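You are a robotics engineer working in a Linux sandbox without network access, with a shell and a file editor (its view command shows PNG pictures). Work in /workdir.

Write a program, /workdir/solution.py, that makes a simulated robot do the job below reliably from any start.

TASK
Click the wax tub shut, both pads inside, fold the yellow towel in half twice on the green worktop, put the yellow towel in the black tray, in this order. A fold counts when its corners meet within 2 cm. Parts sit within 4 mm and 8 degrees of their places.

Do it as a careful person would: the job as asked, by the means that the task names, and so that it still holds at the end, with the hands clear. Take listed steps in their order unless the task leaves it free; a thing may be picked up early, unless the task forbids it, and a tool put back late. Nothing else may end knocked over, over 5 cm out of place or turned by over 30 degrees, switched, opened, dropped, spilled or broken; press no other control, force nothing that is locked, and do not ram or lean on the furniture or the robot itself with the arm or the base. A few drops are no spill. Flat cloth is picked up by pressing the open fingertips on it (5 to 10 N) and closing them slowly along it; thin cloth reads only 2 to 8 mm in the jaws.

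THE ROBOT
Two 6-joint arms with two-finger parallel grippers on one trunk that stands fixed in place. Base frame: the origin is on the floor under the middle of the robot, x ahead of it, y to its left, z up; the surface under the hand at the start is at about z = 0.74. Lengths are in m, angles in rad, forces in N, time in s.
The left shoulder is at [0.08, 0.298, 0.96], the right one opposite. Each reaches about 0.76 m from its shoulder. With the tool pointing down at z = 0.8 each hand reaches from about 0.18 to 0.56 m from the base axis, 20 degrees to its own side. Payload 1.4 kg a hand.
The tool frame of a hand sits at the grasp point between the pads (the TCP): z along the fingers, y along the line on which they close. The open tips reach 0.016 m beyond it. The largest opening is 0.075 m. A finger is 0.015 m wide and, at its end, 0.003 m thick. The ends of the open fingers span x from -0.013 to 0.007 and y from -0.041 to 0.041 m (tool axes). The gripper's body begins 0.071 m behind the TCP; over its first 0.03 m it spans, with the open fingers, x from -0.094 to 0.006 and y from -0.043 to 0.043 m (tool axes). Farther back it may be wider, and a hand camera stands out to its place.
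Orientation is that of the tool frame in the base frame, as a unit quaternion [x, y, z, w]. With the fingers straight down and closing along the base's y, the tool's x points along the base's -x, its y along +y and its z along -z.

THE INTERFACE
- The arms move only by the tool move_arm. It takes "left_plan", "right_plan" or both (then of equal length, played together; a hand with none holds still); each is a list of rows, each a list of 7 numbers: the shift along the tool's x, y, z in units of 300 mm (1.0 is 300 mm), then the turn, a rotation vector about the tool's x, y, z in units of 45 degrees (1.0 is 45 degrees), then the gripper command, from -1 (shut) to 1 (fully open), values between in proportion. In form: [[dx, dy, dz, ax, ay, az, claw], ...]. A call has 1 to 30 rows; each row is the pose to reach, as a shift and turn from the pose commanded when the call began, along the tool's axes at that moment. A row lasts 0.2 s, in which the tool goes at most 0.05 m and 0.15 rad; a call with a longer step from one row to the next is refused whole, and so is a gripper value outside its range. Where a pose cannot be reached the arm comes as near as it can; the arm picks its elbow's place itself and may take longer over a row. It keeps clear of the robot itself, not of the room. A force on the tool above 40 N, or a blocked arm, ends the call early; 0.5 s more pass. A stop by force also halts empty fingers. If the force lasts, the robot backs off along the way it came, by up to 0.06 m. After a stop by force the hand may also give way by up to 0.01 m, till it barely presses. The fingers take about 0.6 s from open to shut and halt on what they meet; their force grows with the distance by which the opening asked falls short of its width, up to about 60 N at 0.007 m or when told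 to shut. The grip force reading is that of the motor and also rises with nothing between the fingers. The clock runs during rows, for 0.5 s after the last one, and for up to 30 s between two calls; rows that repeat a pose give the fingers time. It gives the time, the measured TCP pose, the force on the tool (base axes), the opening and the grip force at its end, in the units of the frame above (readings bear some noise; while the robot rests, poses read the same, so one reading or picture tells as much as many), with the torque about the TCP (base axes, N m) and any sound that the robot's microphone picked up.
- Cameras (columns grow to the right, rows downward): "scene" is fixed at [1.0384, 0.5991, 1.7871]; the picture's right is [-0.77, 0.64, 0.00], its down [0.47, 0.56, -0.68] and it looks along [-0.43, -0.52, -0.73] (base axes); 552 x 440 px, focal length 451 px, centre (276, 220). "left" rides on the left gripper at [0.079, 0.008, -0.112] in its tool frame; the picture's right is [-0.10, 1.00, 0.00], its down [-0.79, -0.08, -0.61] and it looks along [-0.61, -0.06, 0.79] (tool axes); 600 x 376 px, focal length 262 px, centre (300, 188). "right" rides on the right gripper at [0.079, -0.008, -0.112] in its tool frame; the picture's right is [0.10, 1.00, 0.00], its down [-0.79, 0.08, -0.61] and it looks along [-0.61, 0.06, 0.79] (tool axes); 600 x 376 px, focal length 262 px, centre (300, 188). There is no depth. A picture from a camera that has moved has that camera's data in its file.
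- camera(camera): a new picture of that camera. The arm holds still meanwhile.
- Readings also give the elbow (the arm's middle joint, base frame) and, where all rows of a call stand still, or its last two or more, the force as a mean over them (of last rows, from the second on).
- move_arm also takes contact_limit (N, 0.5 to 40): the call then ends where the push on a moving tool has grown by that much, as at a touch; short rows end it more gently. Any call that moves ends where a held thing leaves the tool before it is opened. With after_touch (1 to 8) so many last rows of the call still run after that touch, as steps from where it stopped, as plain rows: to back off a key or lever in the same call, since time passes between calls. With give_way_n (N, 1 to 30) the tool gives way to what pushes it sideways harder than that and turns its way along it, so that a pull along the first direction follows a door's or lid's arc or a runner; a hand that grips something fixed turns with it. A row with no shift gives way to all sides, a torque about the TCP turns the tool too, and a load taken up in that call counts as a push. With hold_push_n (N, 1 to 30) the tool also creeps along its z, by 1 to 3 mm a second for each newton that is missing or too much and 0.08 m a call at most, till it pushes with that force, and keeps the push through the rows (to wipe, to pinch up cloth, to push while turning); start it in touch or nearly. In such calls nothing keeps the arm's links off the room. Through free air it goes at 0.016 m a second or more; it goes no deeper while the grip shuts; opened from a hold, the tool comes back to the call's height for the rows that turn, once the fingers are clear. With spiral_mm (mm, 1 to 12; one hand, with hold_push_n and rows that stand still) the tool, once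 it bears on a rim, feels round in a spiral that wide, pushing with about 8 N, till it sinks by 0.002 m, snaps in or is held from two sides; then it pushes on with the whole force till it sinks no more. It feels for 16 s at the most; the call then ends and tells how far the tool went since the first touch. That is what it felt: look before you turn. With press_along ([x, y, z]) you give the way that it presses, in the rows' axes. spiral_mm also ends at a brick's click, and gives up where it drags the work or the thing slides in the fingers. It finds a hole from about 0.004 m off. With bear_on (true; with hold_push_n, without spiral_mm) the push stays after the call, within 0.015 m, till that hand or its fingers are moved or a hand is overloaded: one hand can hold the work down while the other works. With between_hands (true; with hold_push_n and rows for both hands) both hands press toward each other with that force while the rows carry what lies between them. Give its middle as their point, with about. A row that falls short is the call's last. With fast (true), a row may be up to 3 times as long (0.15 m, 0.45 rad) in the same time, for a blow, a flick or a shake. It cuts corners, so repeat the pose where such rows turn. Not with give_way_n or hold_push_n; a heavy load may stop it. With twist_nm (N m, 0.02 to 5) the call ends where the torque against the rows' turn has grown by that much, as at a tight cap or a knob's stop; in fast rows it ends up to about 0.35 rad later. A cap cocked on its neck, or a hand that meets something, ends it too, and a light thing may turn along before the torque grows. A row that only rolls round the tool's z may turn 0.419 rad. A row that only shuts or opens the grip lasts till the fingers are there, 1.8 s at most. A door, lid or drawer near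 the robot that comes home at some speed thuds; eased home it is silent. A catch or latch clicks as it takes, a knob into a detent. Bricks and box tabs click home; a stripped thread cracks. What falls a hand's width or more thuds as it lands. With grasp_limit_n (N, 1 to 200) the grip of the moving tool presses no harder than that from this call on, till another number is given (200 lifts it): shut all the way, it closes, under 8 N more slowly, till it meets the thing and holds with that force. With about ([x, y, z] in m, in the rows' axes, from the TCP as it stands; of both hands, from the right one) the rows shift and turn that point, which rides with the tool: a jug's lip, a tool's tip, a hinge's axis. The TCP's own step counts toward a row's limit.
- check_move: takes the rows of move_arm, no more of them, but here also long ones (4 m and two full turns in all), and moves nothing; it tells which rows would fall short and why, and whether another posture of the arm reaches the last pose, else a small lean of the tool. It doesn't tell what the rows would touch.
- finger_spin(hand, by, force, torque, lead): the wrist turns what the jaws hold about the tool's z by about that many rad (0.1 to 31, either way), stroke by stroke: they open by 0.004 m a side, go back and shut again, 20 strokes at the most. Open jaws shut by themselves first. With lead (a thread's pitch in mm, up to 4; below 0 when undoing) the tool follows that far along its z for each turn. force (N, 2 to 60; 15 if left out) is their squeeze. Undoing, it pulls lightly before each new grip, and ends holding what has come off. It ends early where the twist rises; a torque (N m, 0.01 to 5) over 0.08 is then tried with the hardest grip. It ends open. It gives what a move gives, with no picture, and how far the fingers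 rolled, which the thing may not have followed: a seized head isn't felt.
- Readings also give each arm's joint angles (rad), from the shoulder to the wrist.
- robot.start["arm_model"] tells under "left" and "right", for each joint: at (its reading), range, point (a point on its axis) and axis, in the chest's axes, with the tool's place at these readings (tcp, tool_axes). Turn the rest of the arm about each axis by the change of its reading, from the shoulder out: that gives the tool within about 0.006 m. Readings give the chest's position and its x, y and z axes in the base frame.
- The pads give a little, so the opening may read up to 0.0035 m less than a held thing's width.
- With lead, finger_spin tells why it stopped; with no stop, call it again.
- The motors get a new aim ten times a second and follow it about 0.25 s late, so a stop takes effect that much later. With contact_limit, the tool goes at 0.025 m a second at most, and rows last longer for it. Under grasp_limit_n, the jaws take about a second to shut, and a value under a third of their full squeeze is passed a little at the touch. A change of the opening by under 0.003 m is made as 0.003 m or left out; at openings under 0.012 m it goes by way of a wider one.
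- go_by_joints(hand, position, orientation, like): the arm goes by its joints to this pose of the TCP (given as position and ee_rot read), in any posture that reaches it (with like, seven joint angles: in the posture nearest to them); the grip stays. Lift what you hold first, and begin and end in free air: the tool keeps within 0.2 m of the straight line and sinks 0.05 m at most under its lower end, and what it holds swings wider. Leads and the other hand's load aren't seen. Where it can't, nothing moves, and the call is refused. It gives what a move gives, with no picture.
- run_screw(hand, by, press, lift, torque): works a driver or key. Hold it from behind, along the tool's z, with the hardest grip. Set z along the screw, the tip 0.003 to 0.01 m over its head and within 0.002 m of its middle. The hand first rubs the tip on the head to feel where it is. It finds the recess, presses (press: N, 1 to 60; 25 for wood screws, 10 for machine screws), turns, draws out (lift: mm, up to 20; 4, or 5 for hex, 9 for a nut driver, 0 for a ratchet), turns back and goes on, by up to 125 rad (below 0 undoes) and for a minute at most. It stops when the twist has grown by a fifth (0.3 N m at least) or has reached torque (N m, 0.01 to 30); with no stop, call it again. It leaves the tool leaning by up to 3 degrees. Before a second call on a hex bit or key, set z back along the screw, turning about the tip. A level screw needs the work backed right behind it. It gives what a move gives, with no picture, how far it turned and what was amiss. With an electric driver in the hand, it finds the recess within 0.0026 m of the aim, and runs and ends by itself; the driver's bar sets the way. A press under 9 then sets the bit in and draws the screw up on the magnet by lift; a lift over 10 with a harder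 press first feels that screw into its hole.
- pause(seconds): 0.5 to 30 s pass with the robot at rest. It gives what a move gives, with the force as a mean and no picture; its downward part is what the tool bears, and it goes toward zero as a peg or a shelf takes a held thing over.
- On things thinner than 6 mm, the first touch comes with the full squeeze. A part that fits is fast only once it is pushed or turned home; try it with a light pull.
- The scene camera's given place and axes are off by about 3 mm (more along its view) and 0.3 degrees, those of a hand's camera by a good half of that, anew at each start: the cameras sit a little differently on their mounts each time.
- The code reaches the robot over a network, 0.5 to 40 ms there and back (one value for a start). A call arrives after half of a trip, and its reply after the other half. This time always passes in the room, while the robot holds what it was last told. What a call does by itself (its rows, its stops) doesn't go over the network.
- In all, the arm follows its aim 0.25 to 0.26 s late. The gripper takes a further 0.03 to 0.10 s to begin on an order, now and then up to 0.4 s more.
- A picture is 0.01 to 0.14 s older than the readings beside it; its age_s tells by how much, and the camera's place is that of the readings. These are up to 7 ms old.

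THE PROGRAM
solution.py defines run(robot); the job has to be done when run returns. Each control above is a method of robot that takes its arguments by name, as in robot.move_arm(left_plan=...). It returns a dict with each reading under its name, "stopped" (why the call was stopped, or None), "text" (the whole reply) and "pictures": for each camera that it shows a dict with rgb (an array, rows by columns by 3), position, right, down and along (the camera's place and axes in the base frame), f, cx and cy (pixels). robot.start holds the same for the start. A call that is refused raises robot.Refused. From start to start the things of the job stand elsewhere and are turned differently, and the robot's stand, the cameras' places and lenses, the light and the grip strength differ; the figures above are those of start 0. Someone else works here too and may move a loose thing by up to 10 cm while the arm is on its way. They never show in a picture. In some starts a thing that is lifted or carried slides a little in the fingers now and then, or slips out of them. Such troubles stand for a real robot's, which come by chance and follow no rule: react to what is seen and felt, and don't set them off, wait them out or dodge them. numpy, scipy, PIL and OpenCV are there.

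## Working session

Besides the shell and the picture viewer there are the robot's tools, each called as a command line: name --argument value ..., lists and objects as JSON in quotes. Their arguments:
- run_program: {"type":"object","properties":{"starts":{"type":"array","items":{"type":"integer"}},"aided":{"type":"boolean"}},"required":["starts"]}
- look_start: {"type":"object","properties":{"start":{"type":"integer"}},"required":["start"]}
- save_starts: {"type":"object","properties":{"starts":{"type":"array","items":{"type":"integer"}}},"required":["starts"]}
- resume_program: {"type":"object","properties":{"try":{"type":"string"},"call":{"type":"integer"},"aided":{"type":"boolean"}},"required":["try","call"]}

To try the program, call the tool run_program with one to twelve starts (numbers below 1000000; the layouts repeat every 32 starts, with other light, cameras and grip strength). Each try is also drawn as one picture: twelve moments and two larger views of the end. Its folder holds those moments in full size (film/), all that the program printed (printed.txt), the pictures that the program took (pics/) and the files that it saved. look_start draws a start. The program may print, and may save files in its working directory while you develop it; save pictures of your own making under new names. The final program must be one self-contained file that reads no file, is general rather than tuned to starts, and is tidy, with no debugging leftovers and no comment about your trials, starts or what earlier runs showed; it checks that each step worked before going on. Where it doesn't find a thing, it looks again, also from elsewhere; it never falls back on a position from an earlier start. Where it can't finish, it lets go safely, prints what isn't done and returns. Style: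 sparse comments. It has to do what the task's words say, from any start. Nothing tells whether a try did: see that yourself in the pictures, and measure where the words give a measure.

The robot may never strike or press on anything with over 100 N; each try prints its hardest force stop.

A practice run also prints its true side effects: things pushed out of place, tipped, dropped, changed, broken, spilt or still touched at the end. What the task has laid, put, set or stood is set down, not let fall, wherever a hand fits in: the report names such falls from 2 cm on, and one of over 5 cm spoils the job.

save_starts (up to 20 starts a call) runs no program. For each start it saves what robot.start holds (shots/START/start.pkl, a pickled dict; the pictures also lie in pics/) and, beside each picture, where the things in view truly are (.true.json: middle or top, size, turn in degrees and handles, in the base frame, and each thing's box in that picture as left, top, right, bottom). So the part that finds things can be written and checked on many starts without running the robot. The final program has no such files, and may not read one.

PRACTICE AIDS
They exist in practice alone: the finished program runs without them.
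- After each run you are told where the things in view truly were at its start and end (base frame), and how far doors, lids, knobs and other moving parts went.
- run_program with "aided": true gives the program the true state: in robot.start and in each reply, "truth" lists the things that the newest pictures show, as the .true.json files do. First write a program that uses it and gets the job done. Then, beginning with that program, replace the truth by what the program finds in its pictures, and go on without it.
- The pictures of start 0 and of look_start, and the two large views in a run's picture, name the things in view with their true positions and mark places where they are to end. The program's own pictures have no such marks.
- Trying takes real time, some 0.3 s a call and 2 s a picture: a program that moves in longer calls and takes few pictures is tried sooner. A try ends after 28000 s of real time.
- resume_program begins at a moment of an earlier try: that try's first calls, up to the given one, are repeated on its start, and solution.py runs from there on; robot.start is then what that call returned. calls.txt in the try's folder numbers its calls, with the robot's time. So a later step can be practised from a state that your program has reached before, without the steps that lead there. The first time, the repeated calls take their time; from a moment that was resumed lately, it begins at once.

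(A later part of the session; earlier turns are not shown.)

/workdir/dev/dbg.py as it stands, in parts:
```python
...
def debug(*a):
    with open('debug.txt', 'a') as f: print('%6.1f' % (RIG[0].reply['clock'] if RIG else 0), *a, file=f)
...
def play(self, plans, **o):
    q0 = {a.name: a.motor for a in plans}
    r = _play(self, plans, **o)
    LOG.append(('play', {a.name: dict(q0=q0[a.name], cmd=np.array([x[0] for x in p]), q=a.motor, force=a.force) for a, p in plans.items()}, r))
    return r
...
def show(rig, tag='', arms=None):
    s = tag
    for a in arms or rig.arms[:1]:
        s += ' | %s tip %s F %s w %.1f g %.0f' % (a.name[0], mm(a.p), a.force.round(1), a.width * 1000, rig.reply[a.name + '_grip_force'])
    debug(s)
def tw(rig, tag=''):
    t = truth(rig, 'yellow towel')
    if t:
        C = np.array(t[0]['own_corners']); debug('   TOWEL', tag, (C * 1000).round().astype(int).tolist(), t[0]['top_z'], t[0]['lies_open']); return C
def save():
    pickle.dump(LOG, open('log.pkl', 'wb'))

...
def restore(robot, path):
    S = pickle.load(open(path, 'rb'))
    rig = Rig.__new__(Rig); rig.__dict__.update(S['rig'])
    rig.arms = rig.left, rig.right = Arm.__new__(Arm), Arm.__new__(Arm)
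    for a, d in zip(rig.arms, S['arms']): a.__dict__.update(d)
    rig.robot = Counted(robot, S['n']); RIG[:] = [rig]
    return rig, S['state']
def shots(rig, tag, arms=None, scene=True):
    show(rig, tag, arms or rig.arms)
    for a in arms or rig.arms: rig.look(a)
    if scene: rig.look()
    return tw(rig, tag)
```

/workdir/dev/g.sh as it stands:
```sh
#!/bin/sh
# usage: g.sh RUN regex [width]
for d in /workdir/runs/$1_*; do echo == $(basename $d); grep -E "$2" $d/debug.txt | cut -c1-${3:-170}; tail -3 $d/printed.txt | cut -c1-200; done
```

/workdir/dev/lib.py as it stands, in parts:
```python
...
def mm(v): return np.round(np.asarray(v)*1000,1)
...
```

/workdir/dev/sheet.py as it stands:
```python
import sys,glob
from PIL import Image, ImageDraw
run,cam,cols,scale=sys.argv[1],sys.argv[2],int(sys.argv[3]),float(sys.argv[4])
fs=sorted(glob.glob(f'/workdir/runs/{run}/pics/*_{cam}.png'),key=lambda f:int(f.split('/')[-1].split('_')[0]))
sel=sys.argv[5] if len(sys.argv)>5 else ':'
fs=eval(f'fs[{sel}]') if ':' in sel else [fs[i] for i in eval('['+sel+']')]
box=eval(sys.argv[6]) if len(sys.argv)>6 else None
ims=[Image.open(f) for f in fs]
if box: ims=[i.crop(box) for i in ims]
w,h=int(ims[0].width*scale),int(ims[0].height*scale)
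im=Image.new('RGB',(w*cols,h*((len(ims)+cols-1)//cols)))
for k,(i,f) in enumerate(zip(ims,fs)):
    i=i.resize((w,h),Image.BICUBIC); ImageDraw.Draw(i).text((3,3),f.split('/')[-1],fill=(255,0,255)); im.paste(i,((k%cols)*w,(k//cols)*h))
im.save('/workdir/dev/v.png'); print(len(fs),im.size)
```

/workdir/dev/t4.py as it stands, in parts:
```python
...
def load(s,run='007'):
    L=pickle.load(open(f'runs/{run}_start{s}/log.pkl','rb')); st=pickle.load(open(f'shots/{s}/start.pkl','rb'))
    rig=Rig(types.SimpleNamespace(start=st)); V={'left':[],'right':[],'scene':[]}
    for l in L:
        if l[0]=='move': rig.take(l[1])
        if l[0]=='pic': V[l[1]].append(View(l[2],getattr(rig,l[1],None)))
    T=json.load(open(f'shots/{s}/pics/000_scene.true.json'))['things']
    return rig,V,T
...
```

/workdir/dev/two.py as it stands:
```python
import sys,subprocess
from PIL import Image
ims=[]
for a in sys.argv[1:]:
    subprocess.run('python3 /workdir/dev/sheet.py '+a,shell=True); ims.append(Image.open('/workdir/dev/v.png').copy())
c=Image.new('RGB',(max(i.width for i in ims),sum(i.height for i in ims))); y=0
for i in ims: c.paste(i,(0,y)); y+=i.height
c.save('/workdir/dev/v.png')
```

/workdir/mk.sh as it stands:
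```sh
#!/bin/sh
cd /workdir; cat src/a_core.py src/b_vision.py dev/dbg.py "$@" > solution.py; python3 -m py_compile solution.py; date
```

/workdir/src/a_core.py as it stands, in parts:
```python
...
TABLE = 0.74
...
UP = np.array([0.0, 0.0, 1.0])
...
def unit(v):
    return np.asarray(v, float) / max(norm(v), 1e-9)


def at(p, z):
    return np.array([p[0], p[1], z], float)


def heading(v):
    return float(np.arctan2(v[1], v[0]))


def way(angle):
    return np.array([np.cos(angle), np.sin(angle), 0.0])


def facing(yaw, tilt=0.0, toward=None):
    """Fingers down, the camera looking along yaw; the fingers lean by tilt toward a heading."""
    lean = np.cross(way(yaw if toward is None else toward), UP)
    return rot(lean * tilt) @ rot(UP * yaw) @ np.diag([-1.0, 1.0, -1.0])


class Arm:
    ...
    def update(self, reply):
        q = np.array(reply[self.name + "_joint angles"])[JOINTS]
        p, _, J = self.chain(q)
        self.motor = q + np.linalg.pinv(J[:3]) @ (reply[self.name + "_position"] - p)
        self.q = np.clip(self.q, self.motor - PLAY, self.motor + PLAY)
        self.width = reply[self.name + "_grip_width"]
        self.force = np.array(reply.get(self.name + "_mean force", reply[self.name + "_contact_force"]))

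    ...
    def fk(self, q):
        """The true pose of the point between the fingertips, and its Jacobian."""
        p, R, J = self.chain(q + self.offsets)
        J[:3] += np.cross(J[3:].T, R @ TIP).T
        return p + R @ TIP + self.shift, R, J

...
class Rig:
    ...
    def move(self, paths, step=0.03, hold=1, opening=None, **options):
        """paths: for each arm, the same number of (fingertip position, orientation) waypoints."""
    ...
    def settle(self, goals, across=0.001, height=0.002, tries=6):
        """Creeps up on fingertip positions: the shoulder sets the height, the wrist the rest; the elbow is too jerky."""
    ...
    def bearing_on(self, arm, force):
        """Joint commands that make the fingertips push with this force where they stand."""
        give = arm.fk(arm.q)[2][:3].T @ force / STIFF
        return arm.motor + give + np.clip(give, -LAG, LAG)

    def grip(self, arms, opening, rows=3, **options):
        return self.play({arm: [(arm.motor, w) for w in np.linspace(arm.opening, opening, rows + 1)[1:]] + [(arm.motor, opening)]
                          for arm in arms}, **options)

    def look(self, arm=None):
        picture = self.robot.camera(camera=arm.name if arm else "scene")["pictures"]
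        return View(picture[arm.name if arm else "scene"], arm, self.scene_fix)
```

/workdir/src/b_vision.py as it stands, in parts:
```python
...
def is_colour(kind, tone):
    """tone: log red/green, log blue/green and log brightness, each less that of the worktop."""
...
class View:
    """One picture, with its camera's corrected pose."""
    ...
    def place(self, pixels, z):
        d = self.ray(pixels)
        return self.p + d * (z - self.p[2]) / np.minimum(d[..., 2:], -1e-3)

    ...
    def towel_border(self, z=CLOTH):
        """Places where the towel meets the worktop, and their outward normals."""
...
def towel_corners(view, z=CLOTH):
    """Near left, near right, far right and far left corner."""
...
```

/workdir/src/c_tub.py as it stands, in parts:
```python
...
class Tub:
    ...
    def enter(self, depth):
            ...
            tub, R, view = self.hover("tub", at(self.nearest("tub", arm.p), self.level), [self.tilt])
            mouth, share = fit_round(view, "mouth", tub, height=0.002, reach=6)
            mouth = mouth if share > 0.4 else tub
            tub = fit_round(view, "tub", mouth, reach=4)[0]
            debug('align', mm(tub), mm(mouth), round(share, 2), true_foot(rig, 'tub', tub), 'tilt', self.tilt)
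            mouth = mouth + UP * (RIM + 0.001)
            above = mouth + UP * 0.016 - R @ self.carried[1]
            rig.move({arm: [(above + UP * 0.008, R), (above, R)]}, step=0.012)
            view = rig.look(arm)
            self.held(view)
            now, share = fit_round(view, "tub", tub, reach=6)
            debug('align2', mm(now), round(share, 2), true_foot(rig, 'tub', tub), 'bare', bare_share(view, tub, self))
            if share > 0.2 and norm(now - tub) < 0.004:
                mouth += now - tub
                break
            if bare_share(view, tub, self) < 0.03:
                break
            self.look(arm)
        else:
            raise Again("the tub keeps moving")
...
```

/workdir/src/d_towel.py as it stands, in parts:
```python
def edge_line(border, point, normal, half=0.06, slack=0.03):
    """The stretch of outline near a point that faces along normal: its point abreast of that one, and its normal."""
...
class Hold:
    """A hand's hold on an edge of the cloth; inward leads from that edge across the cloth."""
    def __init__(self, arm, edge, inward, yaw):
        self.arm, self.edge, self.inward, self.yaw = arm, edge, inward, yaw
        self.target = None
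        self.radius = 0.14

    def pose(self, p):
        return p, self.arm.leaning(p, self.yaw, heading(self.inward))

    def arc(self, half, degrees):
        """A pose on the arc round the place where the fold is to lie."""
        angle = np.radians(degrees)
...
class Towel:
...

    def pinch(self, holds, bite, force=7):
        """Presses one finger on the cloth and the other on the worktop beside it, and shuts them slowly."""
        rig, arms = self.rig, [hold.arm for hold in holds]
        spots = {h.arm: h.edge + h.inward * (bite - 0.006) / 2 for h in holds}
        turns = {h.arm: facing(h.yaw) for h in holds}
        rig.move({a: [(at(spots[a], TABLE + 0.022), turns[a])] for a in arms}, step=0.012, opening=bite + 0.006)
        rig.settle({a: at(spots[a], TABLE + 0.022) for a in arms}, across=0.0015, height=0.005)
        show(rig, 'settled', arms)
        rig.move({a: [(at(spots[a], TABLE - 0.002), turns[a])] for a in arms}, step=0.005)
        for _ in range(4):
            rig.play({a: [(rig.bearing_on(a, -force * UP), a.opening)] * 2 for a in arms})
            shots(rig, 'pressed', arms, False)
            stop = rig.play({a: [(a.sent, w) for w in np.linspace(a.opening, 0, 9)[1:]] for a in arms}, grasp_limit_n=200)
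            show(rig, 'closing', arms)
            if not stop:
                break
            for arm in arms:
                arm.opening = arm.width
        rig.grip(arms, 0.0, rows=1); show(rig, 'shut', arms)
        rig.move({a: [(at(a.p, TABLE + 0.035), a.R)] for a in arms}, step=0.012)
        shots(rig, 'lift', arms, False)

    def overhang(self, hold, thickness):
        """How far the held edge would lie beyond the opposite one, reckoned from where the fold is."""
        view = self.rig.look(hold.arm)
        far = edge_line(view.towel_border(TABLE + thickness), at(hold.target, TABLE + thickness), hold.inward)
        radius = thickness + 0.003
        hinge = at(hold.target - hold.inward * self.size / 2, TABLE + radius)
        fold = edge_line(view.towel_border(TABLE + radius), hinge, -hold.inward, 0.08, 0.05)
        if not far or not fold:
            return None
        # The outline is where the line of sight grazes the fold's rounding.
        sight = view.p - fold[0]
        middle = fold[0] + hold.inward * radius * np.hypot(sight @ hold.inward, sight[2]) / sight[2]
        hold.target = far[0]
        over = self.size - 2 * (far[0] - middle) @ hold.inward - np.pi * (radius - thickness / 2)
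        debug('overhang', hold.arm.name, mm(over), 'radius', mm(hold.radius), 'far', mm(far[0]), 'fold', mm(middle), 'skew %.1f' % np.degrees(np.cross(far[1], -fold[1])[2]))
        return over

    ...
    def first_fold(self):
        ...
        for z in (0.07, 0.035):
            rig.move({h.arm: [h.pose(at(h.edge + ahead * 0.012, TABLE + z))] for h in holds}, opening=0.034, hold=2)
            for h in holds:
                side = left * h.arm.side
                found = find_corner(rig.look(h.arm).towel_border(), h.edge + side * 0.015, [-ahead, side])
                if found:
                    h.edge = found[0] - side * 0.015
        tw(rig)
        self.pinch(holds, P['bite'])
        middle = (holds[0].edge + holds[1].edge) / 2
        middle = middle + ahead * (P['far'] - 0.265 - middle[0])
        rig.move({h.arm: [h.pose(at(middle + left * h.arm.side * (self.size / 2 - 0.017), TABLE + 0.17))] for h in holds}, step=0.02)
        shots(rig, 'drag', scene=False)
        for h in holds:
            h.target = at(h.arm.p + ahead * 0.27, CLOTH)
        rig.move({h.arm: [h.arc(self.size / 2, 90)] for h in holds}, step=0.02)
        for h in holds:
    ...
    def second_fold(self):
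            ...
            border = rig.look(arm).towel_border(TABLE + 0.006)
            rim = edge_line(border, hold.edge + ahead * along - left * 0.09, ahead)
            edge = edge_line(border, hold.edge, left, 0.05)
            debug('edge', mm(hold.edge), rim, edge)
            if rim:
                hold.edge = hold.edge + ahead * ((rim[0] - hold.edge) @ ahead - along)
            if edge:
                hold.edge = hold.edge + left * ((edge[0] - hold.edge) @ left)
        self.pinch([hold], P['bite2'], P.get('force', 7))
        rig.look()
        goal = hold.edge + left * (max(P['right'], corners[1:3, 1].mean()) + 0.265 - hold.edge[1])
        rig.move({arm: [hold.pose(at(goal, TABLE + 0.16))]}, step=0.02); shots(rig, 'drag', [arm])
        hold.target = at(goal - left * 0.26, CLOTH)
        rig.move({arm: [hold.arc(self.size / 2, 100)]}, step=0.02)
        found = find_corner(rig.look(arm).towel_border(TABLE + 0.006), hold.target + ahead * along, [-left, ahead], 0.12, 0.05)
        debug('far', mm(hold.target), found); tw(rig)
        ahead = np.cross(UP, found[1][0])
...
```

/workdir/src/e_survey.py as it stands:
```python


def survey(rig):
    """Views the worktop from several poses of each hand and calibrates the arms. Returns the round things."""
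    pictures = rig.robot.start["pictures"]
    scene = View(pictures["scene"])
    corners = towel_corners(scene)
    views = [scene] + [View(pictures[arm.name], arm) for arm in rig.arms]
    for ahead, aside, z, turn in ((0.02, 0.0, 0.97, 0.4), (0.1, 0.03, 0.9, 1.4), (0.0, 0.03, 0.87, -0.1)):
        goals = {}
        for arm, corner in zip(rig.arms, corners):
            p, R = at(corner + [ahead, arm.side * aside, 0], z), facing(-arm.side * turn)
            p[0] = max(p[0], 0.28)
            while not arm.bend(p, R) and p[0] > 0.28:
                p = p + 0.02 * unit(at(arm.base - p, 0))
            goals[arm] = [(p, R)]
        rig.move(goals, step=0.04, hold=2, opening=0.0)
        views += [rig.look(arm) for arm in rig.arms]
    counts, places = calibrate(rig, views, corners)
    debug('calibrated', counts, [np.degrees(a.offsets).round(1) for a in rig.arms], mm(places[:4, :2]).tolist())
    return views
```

View /workdir/dev/v.png

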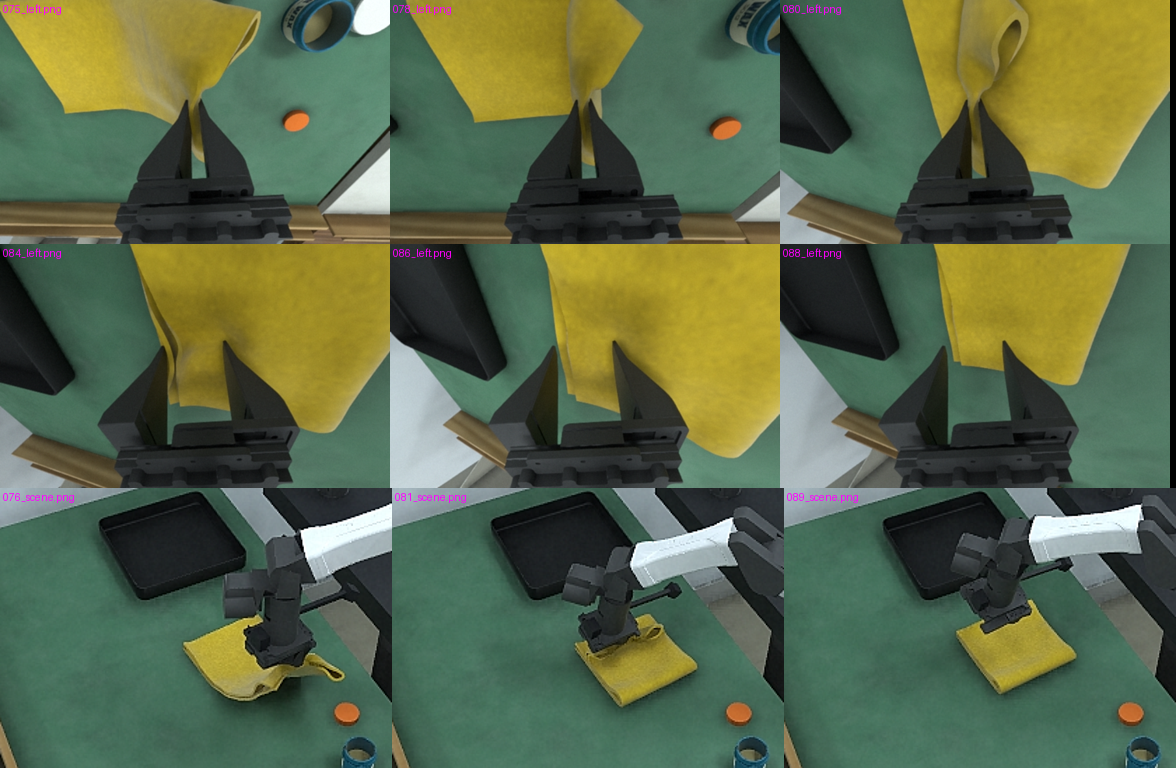

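```bash
cd /workdir && cat >> src/b_vision.py <<'E'


def find_tray(view):
    """The middle of the dark square that lies on the worktop, and its turn."""
    mask = cv2.morphologyEx(view.mask("dark"), cv2.MORPH_OPEN, np.ones((3, 3), np.uint8))
    count, labels, stats, _ = cv2.connectedComponentsWithStats(mask)
    for i in 1 + np.flatnonzero(stats[1:, cv2.CC_STAT_AREA] > 1500):
        found, _ = view.border((labels == i).astype(np.uint8), lambda a, b: is_colour("green", b) & (a[..., 2] < -0.5))
        if len(found) > 100:
            middle, size, angle = cv2.minAreaRect((view.place(found, TABLE + 0.02)[:, :2] * 1000).astype(np.float32))
            if min(size) > 250 and max(size) < 330:
                return at(np.array(middle) / 1000, TABLE), (np.radians(angle) + np.pi / 4) % (np.pi / 2) - np.pi / 4
    return None
E
cat > dev/t13.py <<'E'
exec(open('/workdir/dev/lib.py').read())
for s in range(32):
    st=pickle.load(open(f'shots/{s}/start.pkl','rb'))
    T=json.load(open(f'shots/{s}/pics/000_scene.true.json'))['things']
    tray=[t for t in T if 'tray' in t['name']][0]['top']
    r=find_tray(View(st['pictures']['scene']))
    print(s, r and (mm(r[0]-tray)[:2].tolist(), round(np.degrees(r[1]),1)), end='; ')
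E
python3 dev/t13.py
cat >> src/d_towel.py <<'E'

    def stow(self):
        rig, arm = self.rig, self.rig.right
        rig.move({rig.left: [(np.array([0.3, 0.35, 0.92]), facing(0))]})
        scene = rig.look()
        corners, (tray, turn) = towel_corners(scene, TABLE + 0.01), find_tray(scene)
        debug(mm(corners).tolist(), mm(tray), turn); tw(rig)
        left = unit(at(corners[0] + corners[3] - corners[1] - corners[2], 0))
        ahead = np.cross(left, UP)
        along = self.size * P['along3']
        hold = Hold(arm, corners[2] - ahead * along, left, heading(ahead))
        for z in (0.1, 0.06):
            rig.move({arm: [hold.pose(at(hold.edge + left * 0.02, TABLE + z))]}, opening=P['bite3'] + 0.006, hold=2)
            border = rig.look(arm).towel_border(TABLE + 0.008)
            rim = edge_line(border, hold.edge + ahead * along + left * 0.09, ahead)
            edge = edge_line(border, hold.edge, -left, 0.05)
            debug('edge', mm(hold.edge), rim, edge)
            if rim:
                hold.edge = hold.edge + ahead * ((rim[0] - hold.edge) @ ahead - along)
            if edge:
                hold.edge = hold.edge + left * ((edge[0] - hold.edge) @ left)
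        self.pinch([hold], P['bite3'], P.get('force', 7))
        rig.look()
        side = self.size / 2
        rig.move({arm: [hold.pose(at(hold.edge + left * s, TABLE + z)) for s, z in ((0.04, 0.09), (0.09, 0.16), (0.1, 0.23))]}, step=0.02); shots(rig, 'hang', [arm])
        ahead, left = way(turn), way(turn + np.pi / 2)
        middle = tray + ahead * (side / 2 - along)
        hold.yaw, hold.inward = turn, ahead
        rig.move({arm: [hold.pose(at(middle + left * 0.05, TABLE + 0.23))]}, step=0.02, hold=3); shots(rig, 'over', [arm])
        rig.move({arm: [hold.pose(at(middle + left * s, TABLE + z)) for s, z in ((0.06, 0.18), (0.045, 0.15), (0.0, 0.11))]}, step=0.015); shots(rig, 'mid', [arm])
        rig.move({arm: [hold.pose(at(middle + left * s, TABLE + z)) for s, z in ((-0.035, 0.07), (-0.05, 0.04))]}, step=0.015); shots(rig, 'down', [arm])
        rig.grip([arm], 0.05, rows=4); shots(rig, 'open', [arm])
        rig.move({arm: [hold.pose(at(arm.p, TABLE + 0.14))]}, step=0.015); shots(rig, 'up', [arm])
E
cat > dev/f4.py <<'E'

P = dict(bite3=0.048, along3=0.25)
def run(robot):
    rig, _ = restore(robot, '/workdir/runs/018_start20/state_folded2.pkl')
    try:
        Towel(rig).stow()
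    finally:
        save()
E
./mk.sh src/d_towel.py src/e_survey.py dev/f4.py; tail -2 runs/018_start20/calls.txt
```

```text
0 ([-0.5, 5.6], np.float64(-0.1)); 1 ([-5.5, -3.0], np.float64(-0.3)); 2 ([6.2, -0.5], np.float64(-0.4)); 3 ([-2.6, 0.5], np.float64(-0.2)); 4 ([-11.4, 3.0], np.float64(0.1)); 5 ([-6.8, 5.0], np.float64(-0.0)); 6 ([-7.8, 0.3], np.float64(0.0)); 7 ([-10.5, -3.9], np.float64(-0.1)); 8 ([-12.3, -3.3], np.float64(-0.4)); 9 ([-2.0, -6.5], np.float64(0.1)); 10 ([14.5, -6.3], np.float64(0.1)); 11 ([9.4, 5.0], np.float64(-0.2)); 12 ([-8.7, -1.7], np.float64(0.4)); 13 ([-5.0, -5.0], np.float64(0.2)); 14 ([1.5, -0.2], np.float64(-0.2)); 15 ([-0.3, -8.0], np.float64(0.0)); 16 ([-1.7, -2.9], np.float64(-0.3)); 17 ([7.2, 2.8], np.float64(-0.0)); 18 ([11.3, 3.4], np.float64(0.3)); 19 ([5.9, 3.4], np.float64(-0.5)); 20 ([-8.7, 5.0], np.float64(0.3)); 21 ([-6.5, 11.4], np.float64(-0.4)); 22 ([-3.9, -6.4], np.float64(0.2)); 23 ([-7.0, 0.9], np.float64(0.1)); 24 ([-8.4, -9.0], np.float64(0.0)); 25 ([-0.4, -5.0], np.float64(0.0)); 26 ([-0.3, 0.1], np.float64(-0.2)); 27 ([2.1, -2.4], np.float64(-0.6)); 28 ([-16.7, 3.2], np.float64(-0.7)); 29 ([4.0, 2.0], np.float64(0.0)); 30 ([2.7, 0.9], np.float64(-0.2)); 31 ([5.7, 9.6], np.float64(-0.0)); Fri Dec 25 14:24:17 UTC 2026
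77 83.0 s camera
78 83.0 s camera
```

resume_program --try "018_start20" --call 78 --aided true

```text
start 20: the program ran to its end; ended at 125 s after 35 calls; force stops 0; side effects: none; picture: runs/019_start20/film.png
truly, at the start (base frame, m): wax tub middle [0.353, 0.288, 0.772], turned -43.0 degrees; wax pad middle [0.306, 0.179, 0.748], turned -144.0 degrees; wax pad middle [0.528, 0.341, 0.748], turned 2.0 degrees; tub lid middle [0.339, 0.379, 0.747], turned -93.0 degrees; yellow towel middle [0.458, -0.028, 0.744], its own corners [[0.264, 0.123, 0.744], [0.298, -0.219, 0.743], [0.653, -0.187, 0.745], [0.616, 0.166, 0.744]], 97% lying open; green worktop top [0.552, -0.05, 0.74], turned -90.0 degrees; black tray top [0.41, -0.4, 0.744], turned -90.0 degrees; black tray middle [0.41, -0.4, 0.76], turned -90.0 degrees
truly, at the end (base frame, m): wax tub middle [0.353, 0.288, 0.772], turned -43.0 degrees; wax pad middle [0.306, 0.179, 0.748], turned -144.0 degrees; wax pad middle [0.528, 0.341, 0.748], turned 2.0 degrees; tub lid middle [0.339, 0.379, 0.747], turned -93.0 degrees; yellow towel middle [0.386, -0.392, 0.76], its own corners [[0.466, -0.486, 0.757], [0.462, -0.483, 0.749], [0.456, -0.467, 0.747], [0.469, -0.473, 0.766]], 25% lying open; green worktop top [0.552, -0.05, 0.74], turned -90.0 degrees; black tray top [0.41, -0.4, 0.744], turned -90.0 degrees; black tray middle [0.41, -0.4, 0.76], turned -90.0 degrees
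```

```bash
cd /workdir && cut -c1-200 runs/019_start20/debug.txt; python3 dev/two.py "019_start20 right 4 0.5 '-8:'" "019_start20 scene 4 1.3 '-8:' '(80,80,310,280)'"
```

```text
  87.0 [[320.7, 13.5, 750.0], [333.8, -165.5, 750.0], [514.1, -155.0, 750.0], [503.8, 30.5, 750.0]] [ 403.5 -400.6  740. ] -0.002926547721887829
  87.0    TOWEL  [[517, -149, 759], [515, -153, 753], [516, -152, 745], [518, -134, 763]] 0.772 0.26
  90.1 edge [ 425.3 -160.7  750. ] (array([ 0.5209, -0.0644,  0.75  ]), array([0.9977, 0.068 , 0.    ])) (array([ 0.4252, -0.159 ,  0.75  ]), array([ 0.0708, -0.9975,  0.    ]))
  91.5 edge [ 437.7 -158.2  750. ] (array([ 0.5251, -0.0624,  0.75  ]), array([0.9979, 0.064 , 0.    ])) (array([ 0.4376, -0.1567,  0.75  ]), array([ 0.07  , -0.9976,  0.    ]))
  95.3 settled | r tip [ 440.6 -135.5  759.4] F [0.3 0.6 0.1] w 53.8 g 0
  97.9 pressed | r tip [ 440.5 -135.4  749.7] F [ 1.7 -0.6  9.6] w 53.8 g 0
  97.9    TOWEL pressed [[517, -149, 759], [514, -152, 754], [516, -152, 745], [515, -134, 765]] 0.772 0.26
 105.8 closing | r tip [ 439.5 -127.8  749.5] F [-0.1  0.1  9.5] w 10.6 g 50
 106.7 shut | r tip [ 439.3 -125.5  750.2] F [0.2 0.5 4.4] w 10.6 g 50
 108.0 lift | r tip [ 437.9 -124.8  772. ] F [-1.  -0.1 -1.4] w 10.4 g 50
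 108.0    TOWEL lift [[499, -156, 781], [486, -159, 760], [513, -161, 746], [511, -133, 794]] 0.805 0.25
 111.2 hang | r tip [438.4 -63.9 961.7] F [ 0.6  0.5 -2.7] w 10.0 g 48
 111.2    TOWEL hang [[492, -103, 958], [481, -97, 940], [505, -160, 747], [508, -85, 975]] 0.99 0.13
 115.4 over | r tip [ 402.5 -345.2  967.8] F [ 4.5 -0.6  0.9] w 9.8 g 47
 115.4    TOWEL over [[457, -383, 984], [444, -386, 956], [431, -466, 751], [472, -358, 995]] 1.0 0.12
 118.6 mid | r tip [ 401.1 -395.8  848.9] F [-0.7  0.5  0.5] w 9.8 g 47
 118.6    TOWEL mid [[456, -434, 861], [443, -436, 832], [453, -466, 749], [474, -409, 869]] 0.878 0.22
 120.8 down | r tip [ 397.4 -445.9  779. ] F [0.3 0.3 1.3] w 9.8 g 46
 120.8    TOWEL down [[458, -480, 783], [441, -480, 753], [455, -467, 748], [471, -457, 797]] 0.809 0.23
 122.5 open | r tip [ 397.6 -447.   778.9] F [-0.3  0.2 -0. ] w 50.0 g 0
 122.5    TOWEL open [[468, -483, 770], [460, -482, 755], [456, -467, 749], [470, -468, 776]] 0.798 0.24
 124.7 up | r tip [ 397.2 -446.5  878.1] F [ 0.7 -0.3 -1. ] w 50.0 g 0
 124.7    TOWEL up [[466, -486, 757], [462, -483, 749], [456, -467, 747], [469, -473, 766]] 0.79 0.25
8 (1200, 376)
8 (1196, 520)
```

View /workdir/dev/v.png

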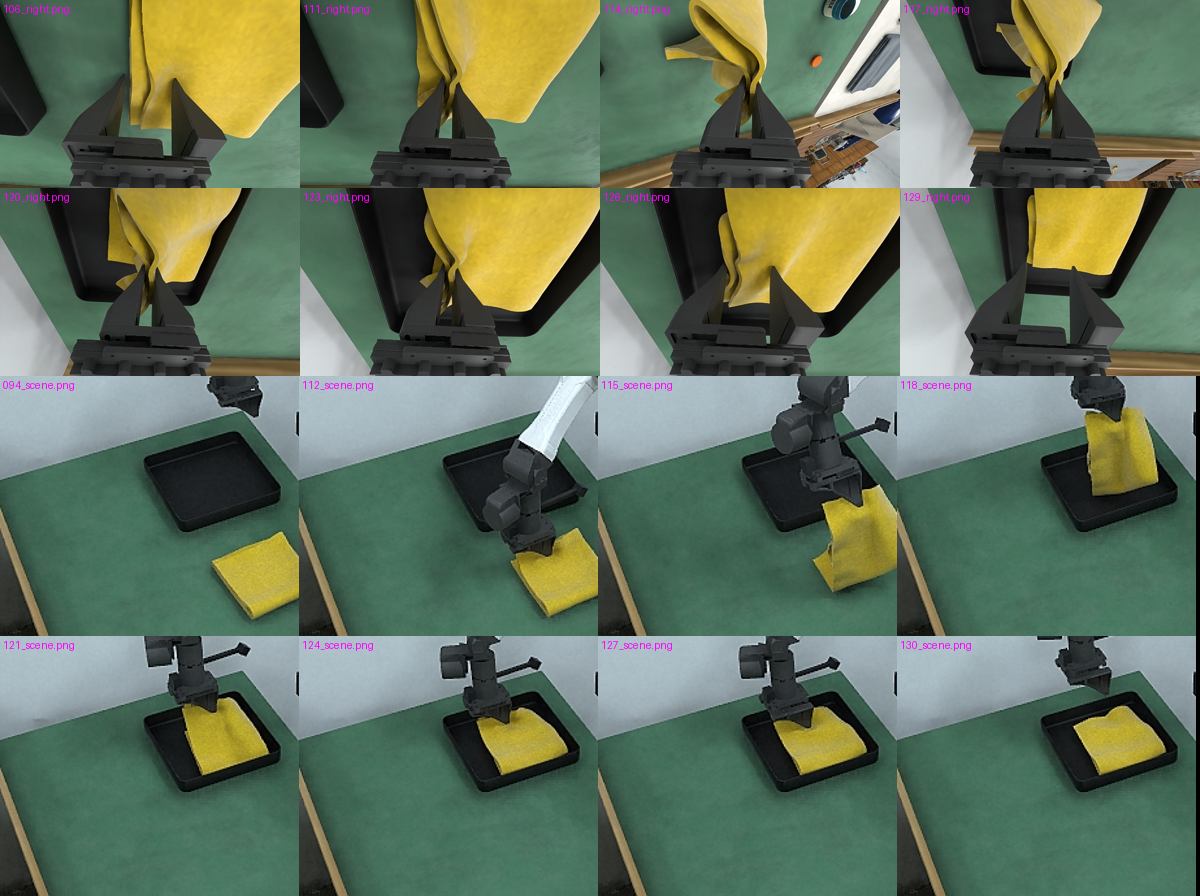

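```bash
cd /workdir && python3 - <<'E'
s=open('src/d_towel.py').read()
a=s.index("    def pinch(self"); b=s.index("    def overhang")
s=s[:a]+'''    def pinch(self, holds, opening, tilt=0.0, force=7, slide=0.0, gap=0.006, above=0.022):
        """Presses one finger on the cloth and the other on the worktop beside it, and shuts them slowly."""
        rig, arms = self.rig, [hold.arm for hold in holds]
        jaws = {h.arm: h.inward * np.cos(tilt) + UP * np.sin(tilt) for h in holds}
        spots = {h.arm: at(h.edge - h.inward * gap, TABLE) + jaws[h.arm] * opening / 2 for h in holds}
        turns = {h.arm: facing(h.yaw, tilt, heading(h.inward)) for h in holds}
        rig.move({a: [(spots[a] + UP * above, turns[a])] for a in arms}, step=0.012, opening=opening)
        rig.settle({a: spots[a] + UP * above for a in arms}, across=0.0015, height=0.005)
        show(rig, 'settled', arms)
        rig.move({a: [(spots[a] - UP * 0.002, turns[a])] for a in arms}, step=0.005)
        if slide:
            shots(rig, 'down', arms, False)
            rig.move({h.arm: [(h.arm.p - UP * 0.004 + h.inward * slide, turns[h.arm])] for h in holds}, step=0.003)
        for _ in range(4):
            rig.play({a: [(rig.bearing_on(a, -force * UP), a.opening)] * 2 for a in arms})
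            shots(rig, 'pressed', arms, False)
            sink = {a: np.linalg.pinv(a.fk(a.q)[2]) @ np.r_[-UP * np.sin(tilt) * a.opening / 2, 0, 0, 0] for a in arms}
            stop = rig.play({a: [(a.sent + sink[a] * t, a.opening * (1 - t)) for t in np.linspace(0, 1, 17 if tilt else 9)[1:]] for a in arms}, grasp_limit_n=200)
            show(rig, 'closing', arms)
            if not stop:
                break
            for arm in arms:
                arm.opening = arm.width
        rig.grip(arms, 0.0, rows=1); shots(rig, 'shut', arms, False)
        rig.move({a: [(at(a.p, TABLE + 0.04), a.R)] for a in arms}, step=0.012)
        shots(rig, 'lift', arms, False)

'''+s[b:]
s=s.replace("self.pinch(holds, P['bite'])","self.pinch(holds, P['bite'] + 0.006)").replace("self.pinch([hold], P['bite2'], P.get('force', 7))","self.pinch([hold], P['bite2'] + 0.006, P.get('tilt2', 0))")
s=s.replace("self.pinch([hold], P['bite3'], P.get('force', 7))","self.pinch([hold], P['bite3'] + 0.006, P['tilt3'], P.get('force', 7), P.get('slide', 0), above=0.03)")
s=s.replace("""            border = rig.look(arm).towel_border(TABLE + 0.008)
            rim = edge_line(border, hold.edge + ahead * along + left * 0.09, ahead)
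            edge = edge_line(border, hold.edge, -left, 0.05)
""","""            view = rig.look(arm)
            rim = edge_line(view.towel_border(TABLE + 0.023), hold.edge + ahead * along + left * 0.07, ahead)
            edge = edge_line(view.towel_border(TABLE + 0.012), hold.edge, -left, 0.05)
""")
s=s.replace("""        self.radius = 0.14

    def pose(self, p):
""","""        self.radius = 0.14
        self.tilt = 0.0

    def pose(self, p):
        if self.tilt:
            return p, facing(self.yaw, self.tilt, self.toward)
""")
s=s.replace("""        side = self.size / 2
""","""        side = self.size / 2
        hold.tilt, hold.toward = P.get('carry', 0), heading(left)
""")
s=s.replace("""shots(rig, 'over', [arm])
        rig.move({arm: [hold.pose(at(middle + left * s""","""shots(rig, 'over', [arm])
        hold.tilt, hold.toward = P.get('lay', 0), heading(left)
        rig.move({arm: [hold.pose(at(middle + left * s""")
open('src/d_towel.py','w').write(s)
E
cat >> dev/dbg.py <<'E'
def variant():
    L = open('/workdir/dev/queue.txt').read().strip().split('\n')
    open('/workdir/dev/queue.txt', 'w').write('\n'.join(L[1:] + L[:1]))
    debug('VARIANT', L[0])
    return eval('dict(%s)' % L[0])
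E
cat > dev/queue.txt <<'E'
bite3=0.05, along3=0.22, tilt3=0.3, lay=0.3
bite3=0.045, along3=0.22, tilt3=0.55, slide=0.025, lay=0.4
bite3=0.06, along3=0.22, tilt3=0.45, lay=0.3
E
cat > dev/f4.py <<'E'

P = {}
def run(robot):
    rig, _ = restore(robot, '/workdir/runs/018_start20/state_folded2.pkl'); P.update(variant())
    try:
        Towel(rig).stow()
    finally:
        save()
E
./mk.sh src/d_towel.py src/e_survey.py dev/f4.py
```

```text
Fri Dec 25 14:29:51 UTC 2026
```

resume_program --try "018_start20" --call 78 --aided true

```text
start 20: the program ran to its end; ended at 127 s after 36 calls; force stops 0; side effects: none; picture: runs/020_start20/film.png
truly, at the start (base frame, m): wax tub middle [0.353, 0.288, 0.772], turned -43.0 degrees; wax pad middle [0.306, 0.179, 0.748], turned -144.0 degrees; wax pad middle [0.528, 0.341, 0.748], turned 2.0 degrees; tub lid middle [0.339, 0.379, 0.747], turned -93.0 degrees; yellow towel middle [0.458, -0.028, 0.744], its own corners [[0.264, 0.123, 0.744], [0.298, -0.219, 0.743], [0.653, -0.187, 0.745], [0.616, 0.166, 0.744]], 97% lying open; green worktop top [0.552, -0.05, 0.74], turned -90.0 degrees; black tray top [0.41, -0.4, 0.744], turned -90.0 degrees; black tray middle [0.41, -0.4, 0.76], turned -90.0 degrees
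truly, at the end (base frame, m): wax tub middle [0.353, 0.288, 0.772], turned -43.0 degrees; wax pad middle [0.306, 0.179, 0.748], turned -144.0 degrees; wax pad middle [0.528, 0.341, 0.748], turned 2.0 degrees; tub lid middle [0.339, 0.379, 0.747], turned -93.0 degrees; yellow towel middle [0.406, -0.419, 0.758], its own corners [[0.482, -0.508, 0.779], [0.484, -0.506, 0.772], [0.475, -0.52, 0.766], [0.489, -0.491, 0.78]], 26% lying open; green worktop top [0.552, -0.05, 0.74], turned -90.0 degrees; black tray top [0.41, -0.4, 0.744], turned -90.0 degrees; black tray middle [0.41, -0.4, 0.76], turned -90.0 degrees
```

```bash
cd /workdir && cat dev/queue.txt; cut -c1-150 runs/020_start20/debug.txt; python3 dev/two.py "020_start20 right 4 0.5 '-8:'" "020_start20 scene 4 1.3 '-4:' '(80,80,310,280)'"
```

```text
bite3=0.045, along3=0.22, tilt3=0.55, slide=0.025, lay=0.4
bite3=0.06, along3=0.22, tilt3=0.45, lay=0.3
bite3=0.05, along3=0.22, tilt3=0.3, lay=0.3  83.0 VARIANT bite3=0.05, along3=0.22, tilt3=0.3, lay=0.3
  87.0 [[320.5, 13.4, 750.0], [334.0, -165.5, 750.0], [514.2, -155.3, 750.0], [503.8, 30.5, 750.0]] [ 403.4 -400.6  740. ] -0.0027683559531372914
  87.0    TOWEL  [[517, -149, 759], [515, -153, 753], [516, -152, 745], [518, -134, 763]] 0.772 0.26
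  90.1 edge [ 436.  -160.4  750. ] (array([ 0.5103, -0.0854,  0.75  ]), array([0.9972, 0.0747, 0.    ])) (array([ 0.4359, -0.1584,  0.75  ]), array([ 
  91.5 edge [ 436.6 -158.4  750. ] (array([ 0.5104, -0.0834,  0.75  ]), array([0.9902, 0.1396, 0.    ])) (array([ 0.4365, -0.1575,  0.75  ]), array([ 
  95.5 settled | r tip [ 435.4 -137.   776.3] F [-0.5  0.2 -0.1] w 55.7 g 0
  98.5 pressed | r tip [ 432.2 -139.   747.8] F [ 0.7  0.9 11.3] w 55.4 g 0
  98.5    TOWEL pressed [[517, -149, 759], [515, -153, 753], [516, -152, 745], [517, -134, 763]] 0.772 0.26
 103.2 closing | r tip [ 431.1 -130.9  748. ] F [ 0.5  0.6 13.1] w 11.5 g 45
 104.3 shut | r tip [ 430.8 -127.7  750.5] F [-0.4 -0.1  4.2] w 11.3 g 44
 104.3    TOWEL shut [[506, -151, 774], [499, -159, 763], [497, -159, 743], [512, -134, 781]] 0.787 0.24
 105.7 lift | r tip [ 429.4 -127.4  777.8] F [-1.1  0.6 -2. ] w 11.2 g 44
 105.7    TOWEL lift [[505, -151, 800], [495, -162, 785], [490, -161, 765], [512, -128, 809]] 0.811 0.23
 109.1 hang | r tip [432.6 -67.  961.9] F [-1.9  0.6 -3.6] w 11.0 g 42
 109.1    TOWEL hang [[504, -89, 985], [495, -101, 968], [488, -99, 947], [511, -63, 995]] 0.995 0.1
 113.2 over | r tip [ 412.5 -345.   966.1] F [ 4.7 -0.5  1.3] w 10.9 g 42
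 113.2    TOWEL over [[482, -365, 1002], [475, -378, 988], [472, -383, 969], [490, -336, 1004]] 1.004 0.1
 116.5 mid | r tip [ 413.4 -405.3  847.1] F [-4.3  2.5 -0.2] w 10.8 g 41
 116.5    TOWEL mid [[488, -429, 874], [476, -443, 857], [472, -445, 836], [496, -407, 878]] 0.88 0.17
 118.7 down | r tip [ 413.5 -453.2  779.3] F [-4.2  2.1 -0.3] w 10.8 g 41
 118.7    TOWEL down [[488, -479, 800], [481, -488, 782], [473, -492, 777], [496, -458, 807]] 0.812 0.22
 125.2 open | r tip [ 413.7 -453.3  779.4] F [-1.5  0.9  0. ] w 50.3 g 0
 125.2    TOWEL open [[490, -487, 793], [489, -487, 787], [489, -493, 780], [495, -472, 797]] 0.804 0.24
 127.4 up | r tip [ 412.8 -453.3  876.6] F [-1.   1.2 -2.8] w 50.3 g 0
 127.4    TOWEL up [[482, -508, 779], [484, -506, 772], [475, -520, 766], [489, -491, 780]] 0.781 0.26
8 (1200, 376)
4 (1196, 260)
```

View /workdir/dev/v.png

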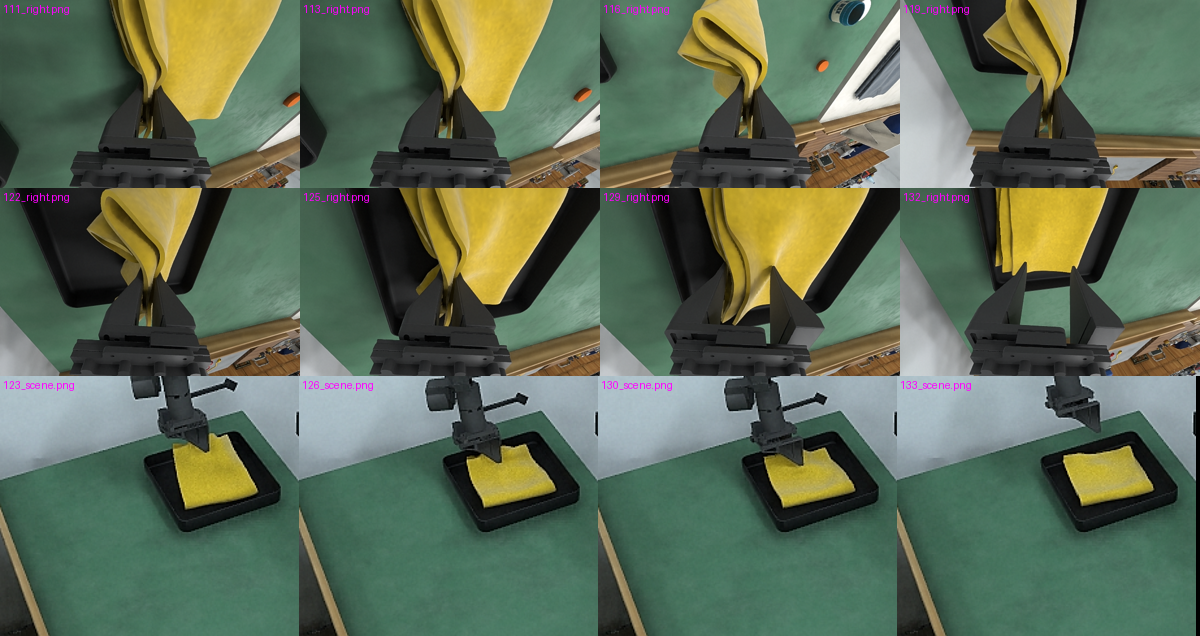

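```bash
cd /workdir && python3 - <<'E'
s=open('src/d_towel.py').read()
s=s.replace("middle + left * 0.05, TABLE + 0.23","middle + left * 0.07, TABLE + 0.23").replace("((0.06, 0.18), (0.045, 0.15), (0.0, 0.11))","((0.08, 0.18), (0.07, 0.15), (0.03, 0.11))").replace("((-0.035, 0.07), (-0.05, 0.04))","((-0.01, 0.065), (P.get('end', -0.03), P.get('endz', 0.03)))")
open('src/d_towel.py','w').write(s)
E
cat > dev/queue.txt <<'E'
bite3=0.05, along3=0.22, tilt3=0.3, lay=0.3
bite3=0.045, along3=0.22, tilt3=0.55, slide=0.025, lay=0.55
bite3=0.04, along3=0.15, tilt3=0.4, lay=0.4
E
./mk.sh src/d_towel.py src/e_survey.py dev/f4.py
```

```text
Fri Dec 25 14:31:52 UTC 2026
```

resume_program --try "018_start20" --call 78 --aided true

```text
start 20: the program ran to its end; ended at 121 s after 35 calls; force stops 0; side effects: none; picture: runs/021_start20/film.png
truly, at the start (base frame, m): wax tub middle [0.353, 0.288, 0.772], turned -43.0 degrees; wax pad middle [0.306, 0.179, 0.748], turned -144.0 degrees; wax pad middle [0.528, 0.341, 0.748], turned 2.0 degrees; tub lid middle [0.339, 0.379, 0.747], turned -93.0 degrees; yellow towel middle [0.458, -0.028, 0.744], its own corners [[0.264, 0.123, 0.744], [0.298, -0.219, 0.743], [0.653, -0.187, 0.745], [0.616, 0.166, 0.744]], 97% lying open; green worktop top [0.552, -0.05, 0.74], turned -90.0 degrees; black tray top [0.41, -0.4, 0.744], turned -90.0 degrees; black tray middle [0.41, -0.4, 0.76], turned -90.0 degrees
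truly, at the end (base frame, m): wax tub middle [0.353, 0.288, 0.772], turned -43.0 degrees; wax pad middle [0.306, 0.179, 0.748], turned -144.0 degrees; wax pad middle [0.528, 0.341, 0.748], turned 2.0 degrees; tub lid middle [0.339, 0.379, 0.747], turned -93.0 degrees; yellow towel middle [0.409, -0.388, 0.761], its own corners [[0.489, -0.474, 0.768], [0.49, -0.469, 0.759], [0.486, -0.47, 0.75], [0.492, -0.459, 0.776]], 24% lying open; green worktop top [0.552, -0.05, 0.74], turned -90.0 degrees; black tray top [0.41, -0.4, 0.744], turned -90.0 degrees; black tray middle [0.41, -0.4, 0.76], turned -90.0 degrees
```

resume_program --try "018_start20" --call 78 --aided true

```text
start 20: the program ran to its end; ended at 135 s after 38 calls; force stops 0; side effects: none; picture: runs/022_start20/film.png
truly, at the start (base frame, m): wax tub middle [0.353, 0.288, 0.772], turned -43.0 degrees; wax pad middle [0.306, 0.179, 0.748], turned -144.0 degrees; wax pad middle [0.528, 0.341, 0.748], turned 2.0 degrees; tub lid middle [0.339, 0.379, 0.747], turned -93.0 degrees; yellow towel middle [0.458, -0.028, 0.744], its own corners [[0.264, 0.123, 0.744], [0.298, -0.219, 0.743], [0.653, -0.187, 0.745], [0.616, 0.166, 0.744]], 97% lying open; green worktop top [0.552, -0.05, 0.74], turned -90.0 degrees; black tray top [0.41, -0.4, 0.744], turned -90.0 degrees; black tray middle [0.41, -0.4, 0.76], turned -90.0 degrees
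truly, at the end (base frame, m): wax tub middle [0.353, 0.288, 0.772], turned -43.0 degrees; wax pad middle [0.306, 0.179, 0.748], turned -144.0 degrees; wax pad middle [0.528, 0.341, 0.748], turned 2.0 degrees; tub lid middle [0.339, 0.379, 0.747], turned -93.0 degrees; yellow towel middle [0.406, -0.366, 0.762], its own corners [[0.487, -0.438, 0.758], [0.484, -0.441, 0.753], [0.455, -0.467, 0.747], [0.492, -0.433, 0.771]], 23% lying open; green worktop top [0.552, -0.05, 0.74], turned -90.0 degrees; black tray top [0.41, -0.4, 0.744], turned -90.0 degrees; black tray middle [0.41, -0.4, 0.76], turned -90.0 degrees
```

resume_program --try "018_start20" --call 78 --aided true

```text
start 20: the program ran to its end; ended at 122 s after 36 calls; force stops 0; side effects: none; picture: runs/023_start20/film.png
truly, at the start (base frame, m): wax tub middle [0.353, 0.288, 0.772], turned -43.0 degrees; wax pad middle [0.306, 0.179, 0.748], turned -144.0 degrees; wax pad middle [0.528, 0.341, 0.748], turned 2.0 degrees; tub lid middle [0.339, 0.379, 0.747], turned -93.0 degrees; yellow towel middle [0.458, -0.028, 0.744], its own corners [[0.264, 0.123, 0.744], [0.298, -0.219, 0.743], [0.653, -0.187, 0.745], [0.616, 0.166, 0.744]], 97% lying open; green worktop top [0.552, -0.05, 0.74], turned -90.0 degrees; black tray top [0.41, -0.4, 0.744], turned -90.0 degrees; black tray middle [0.41, -0.4, 0.76], turned -90.0 degrees
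truly, at the end (base frame, m): wax tub middle [0.353, 0.288, 0.772], turned -43.0 degrees; wax pad middle [0.306, 0.179, 0.748], turned -144.0 degrees; wax pad middle [0.528, 0.341, 0.748], turned 2.0 degrees; tub lid middle [0.339, 0.379, 0.747], turned -93.0 degrees; yellow towel middle [0.42, -0.369, 0.763], its own corners [[0.476, -0.463, 0.76], [0.476, -0.453, 0.753], [0.451, -0.47, 0.747], [0.479, -0.454, 0.768]], 22% lying open; green worktop top [0.552, -0.05, 0.74], turned -90.0 degrees; black tray top [0.41, -0.4, 0.744], turned -90.0 degrees; black tray middle [0.41, -0.4, 0.76], turned -90.0 degrees
```

```bash
cd /workdir; dev/g.sh '02[123]' 'VARI|STOP|closing|TOWEL (shut|hang|down|open|up)' 140; python3 dev/two.py "021_start20 right 4 0.5 '-9,-8,-2,-1'" "022_start20 right 4 0.5 '-9,-8,-2,-1'" "023_start20 right 4 0.5 '-9,-8,-2,-1'"
```

```text
== 021_start20
  83.0 VARIANT bite3=0.05, along3=0.22, tilt3=0.3, lay=0.3
 101.9 closing | r tip [ 432.3 -130.8  747.9] F [ 1.   1.5 13.1] w 11.3 g 46
 103.0    TOWEL shut [[504, -153, 771], [498, -159, 762], [494, -157, 743], [512, -132, 783]] 0.785 0.24
 107.7    TOWEL hang [[500, -91, 985], [493, -98, 974], [486, -96, 953], [508, -64, 1000]] 1.0 0.1
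 116.9    TOWEL down [[483, -463, 789], [477, -468, 772], [464, -470, 769], [493, -437, 803]] 0.803 0.22
 118.8    TOWEL open [[487, -466, 782], [488, -464, 773], [487, -466, 765], [490, -451, 789]] 0.796 0.23
 121.2    TOWEL up [[489, -474, 768], [490, -469, 759], [486, -470, 750], [492, -459, 776]] 0.784 0.24
== 022_start20
  83.0 VARIANT bite3=0.045, along3=0.22, tilt3=0.55, slide=0.025, lay=0.55
  98.1    TOWEL down [[517, -149, 759], [515, -153, 753], [516, -152, 745], [518, -134, 763]] 0.772 0.26
 105.6 closing | r tip [ 434.5 -141.8  748.2] F [-0.1 -3.6 16.1] w 8.6 g 49
 106.7    TOWEL shut [[514, -156, 759], [510, -159, 753], [510, -158, 747], [514, -144, 765]] 0.774 0.25
 111.7    TOWEL hang [[513, -67, 968], [509, -71, 962], [505, -77, 952], [509, -51, 975]] 0.978 0.11
 121.4    TOWEL down [[487, -438, 758], [483, -441, 754], [451, -473, 753], [491, -430, 772]] 0.791 0.23
 132.7    TOWEL open [[487, -437, 759], [484, -440, 755], [456, -467, 750], [492, -432, 771]] 0.79 0.23
 135.1    TOWEL up [[487, -438, 758], [484, -441, 753], [455, -467, 747], [492, -433, 771]] 0.79 0.23
== 023_start20
  83.0 VARIANT bite3=0.04, along3=0.15, tilt3=0.4, lay=0.4
 102.5 closing | r tip [ 457.8 -140.9  746.7] F [-0.2 -2.1 14.2] w 9.0 g 50
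 103.4    TOWEL shut [[513, -151, 766], [505, -156, 749], [504, -157, 744], [511, -147, 774]] 0.774 0.25
 108.3    TOWEL hang [[512, -77, 973], [505, -75, 961], [502, -80, 955], [510, -71, 981]] 0.981 0.11
 117.8    TOWEL down [[492, -442, 788], [485, -442, 770], [468, -449, 750], [490, -437, 793]] 0.793 0.2
 120.0    TOWEL open [[489, -450, 763], [487, -440, 755], [460, -464, 747], [490, -441, 773]] 0.794 0.21
 122.3    TOWEL up [[476, -463, 760], [476, -453, 753], [451, -470, 747], [479, -454, 768]] 0.79 0.22
4 (1200, 188)
4 (1200, 188)
4 (1200, 188)
```

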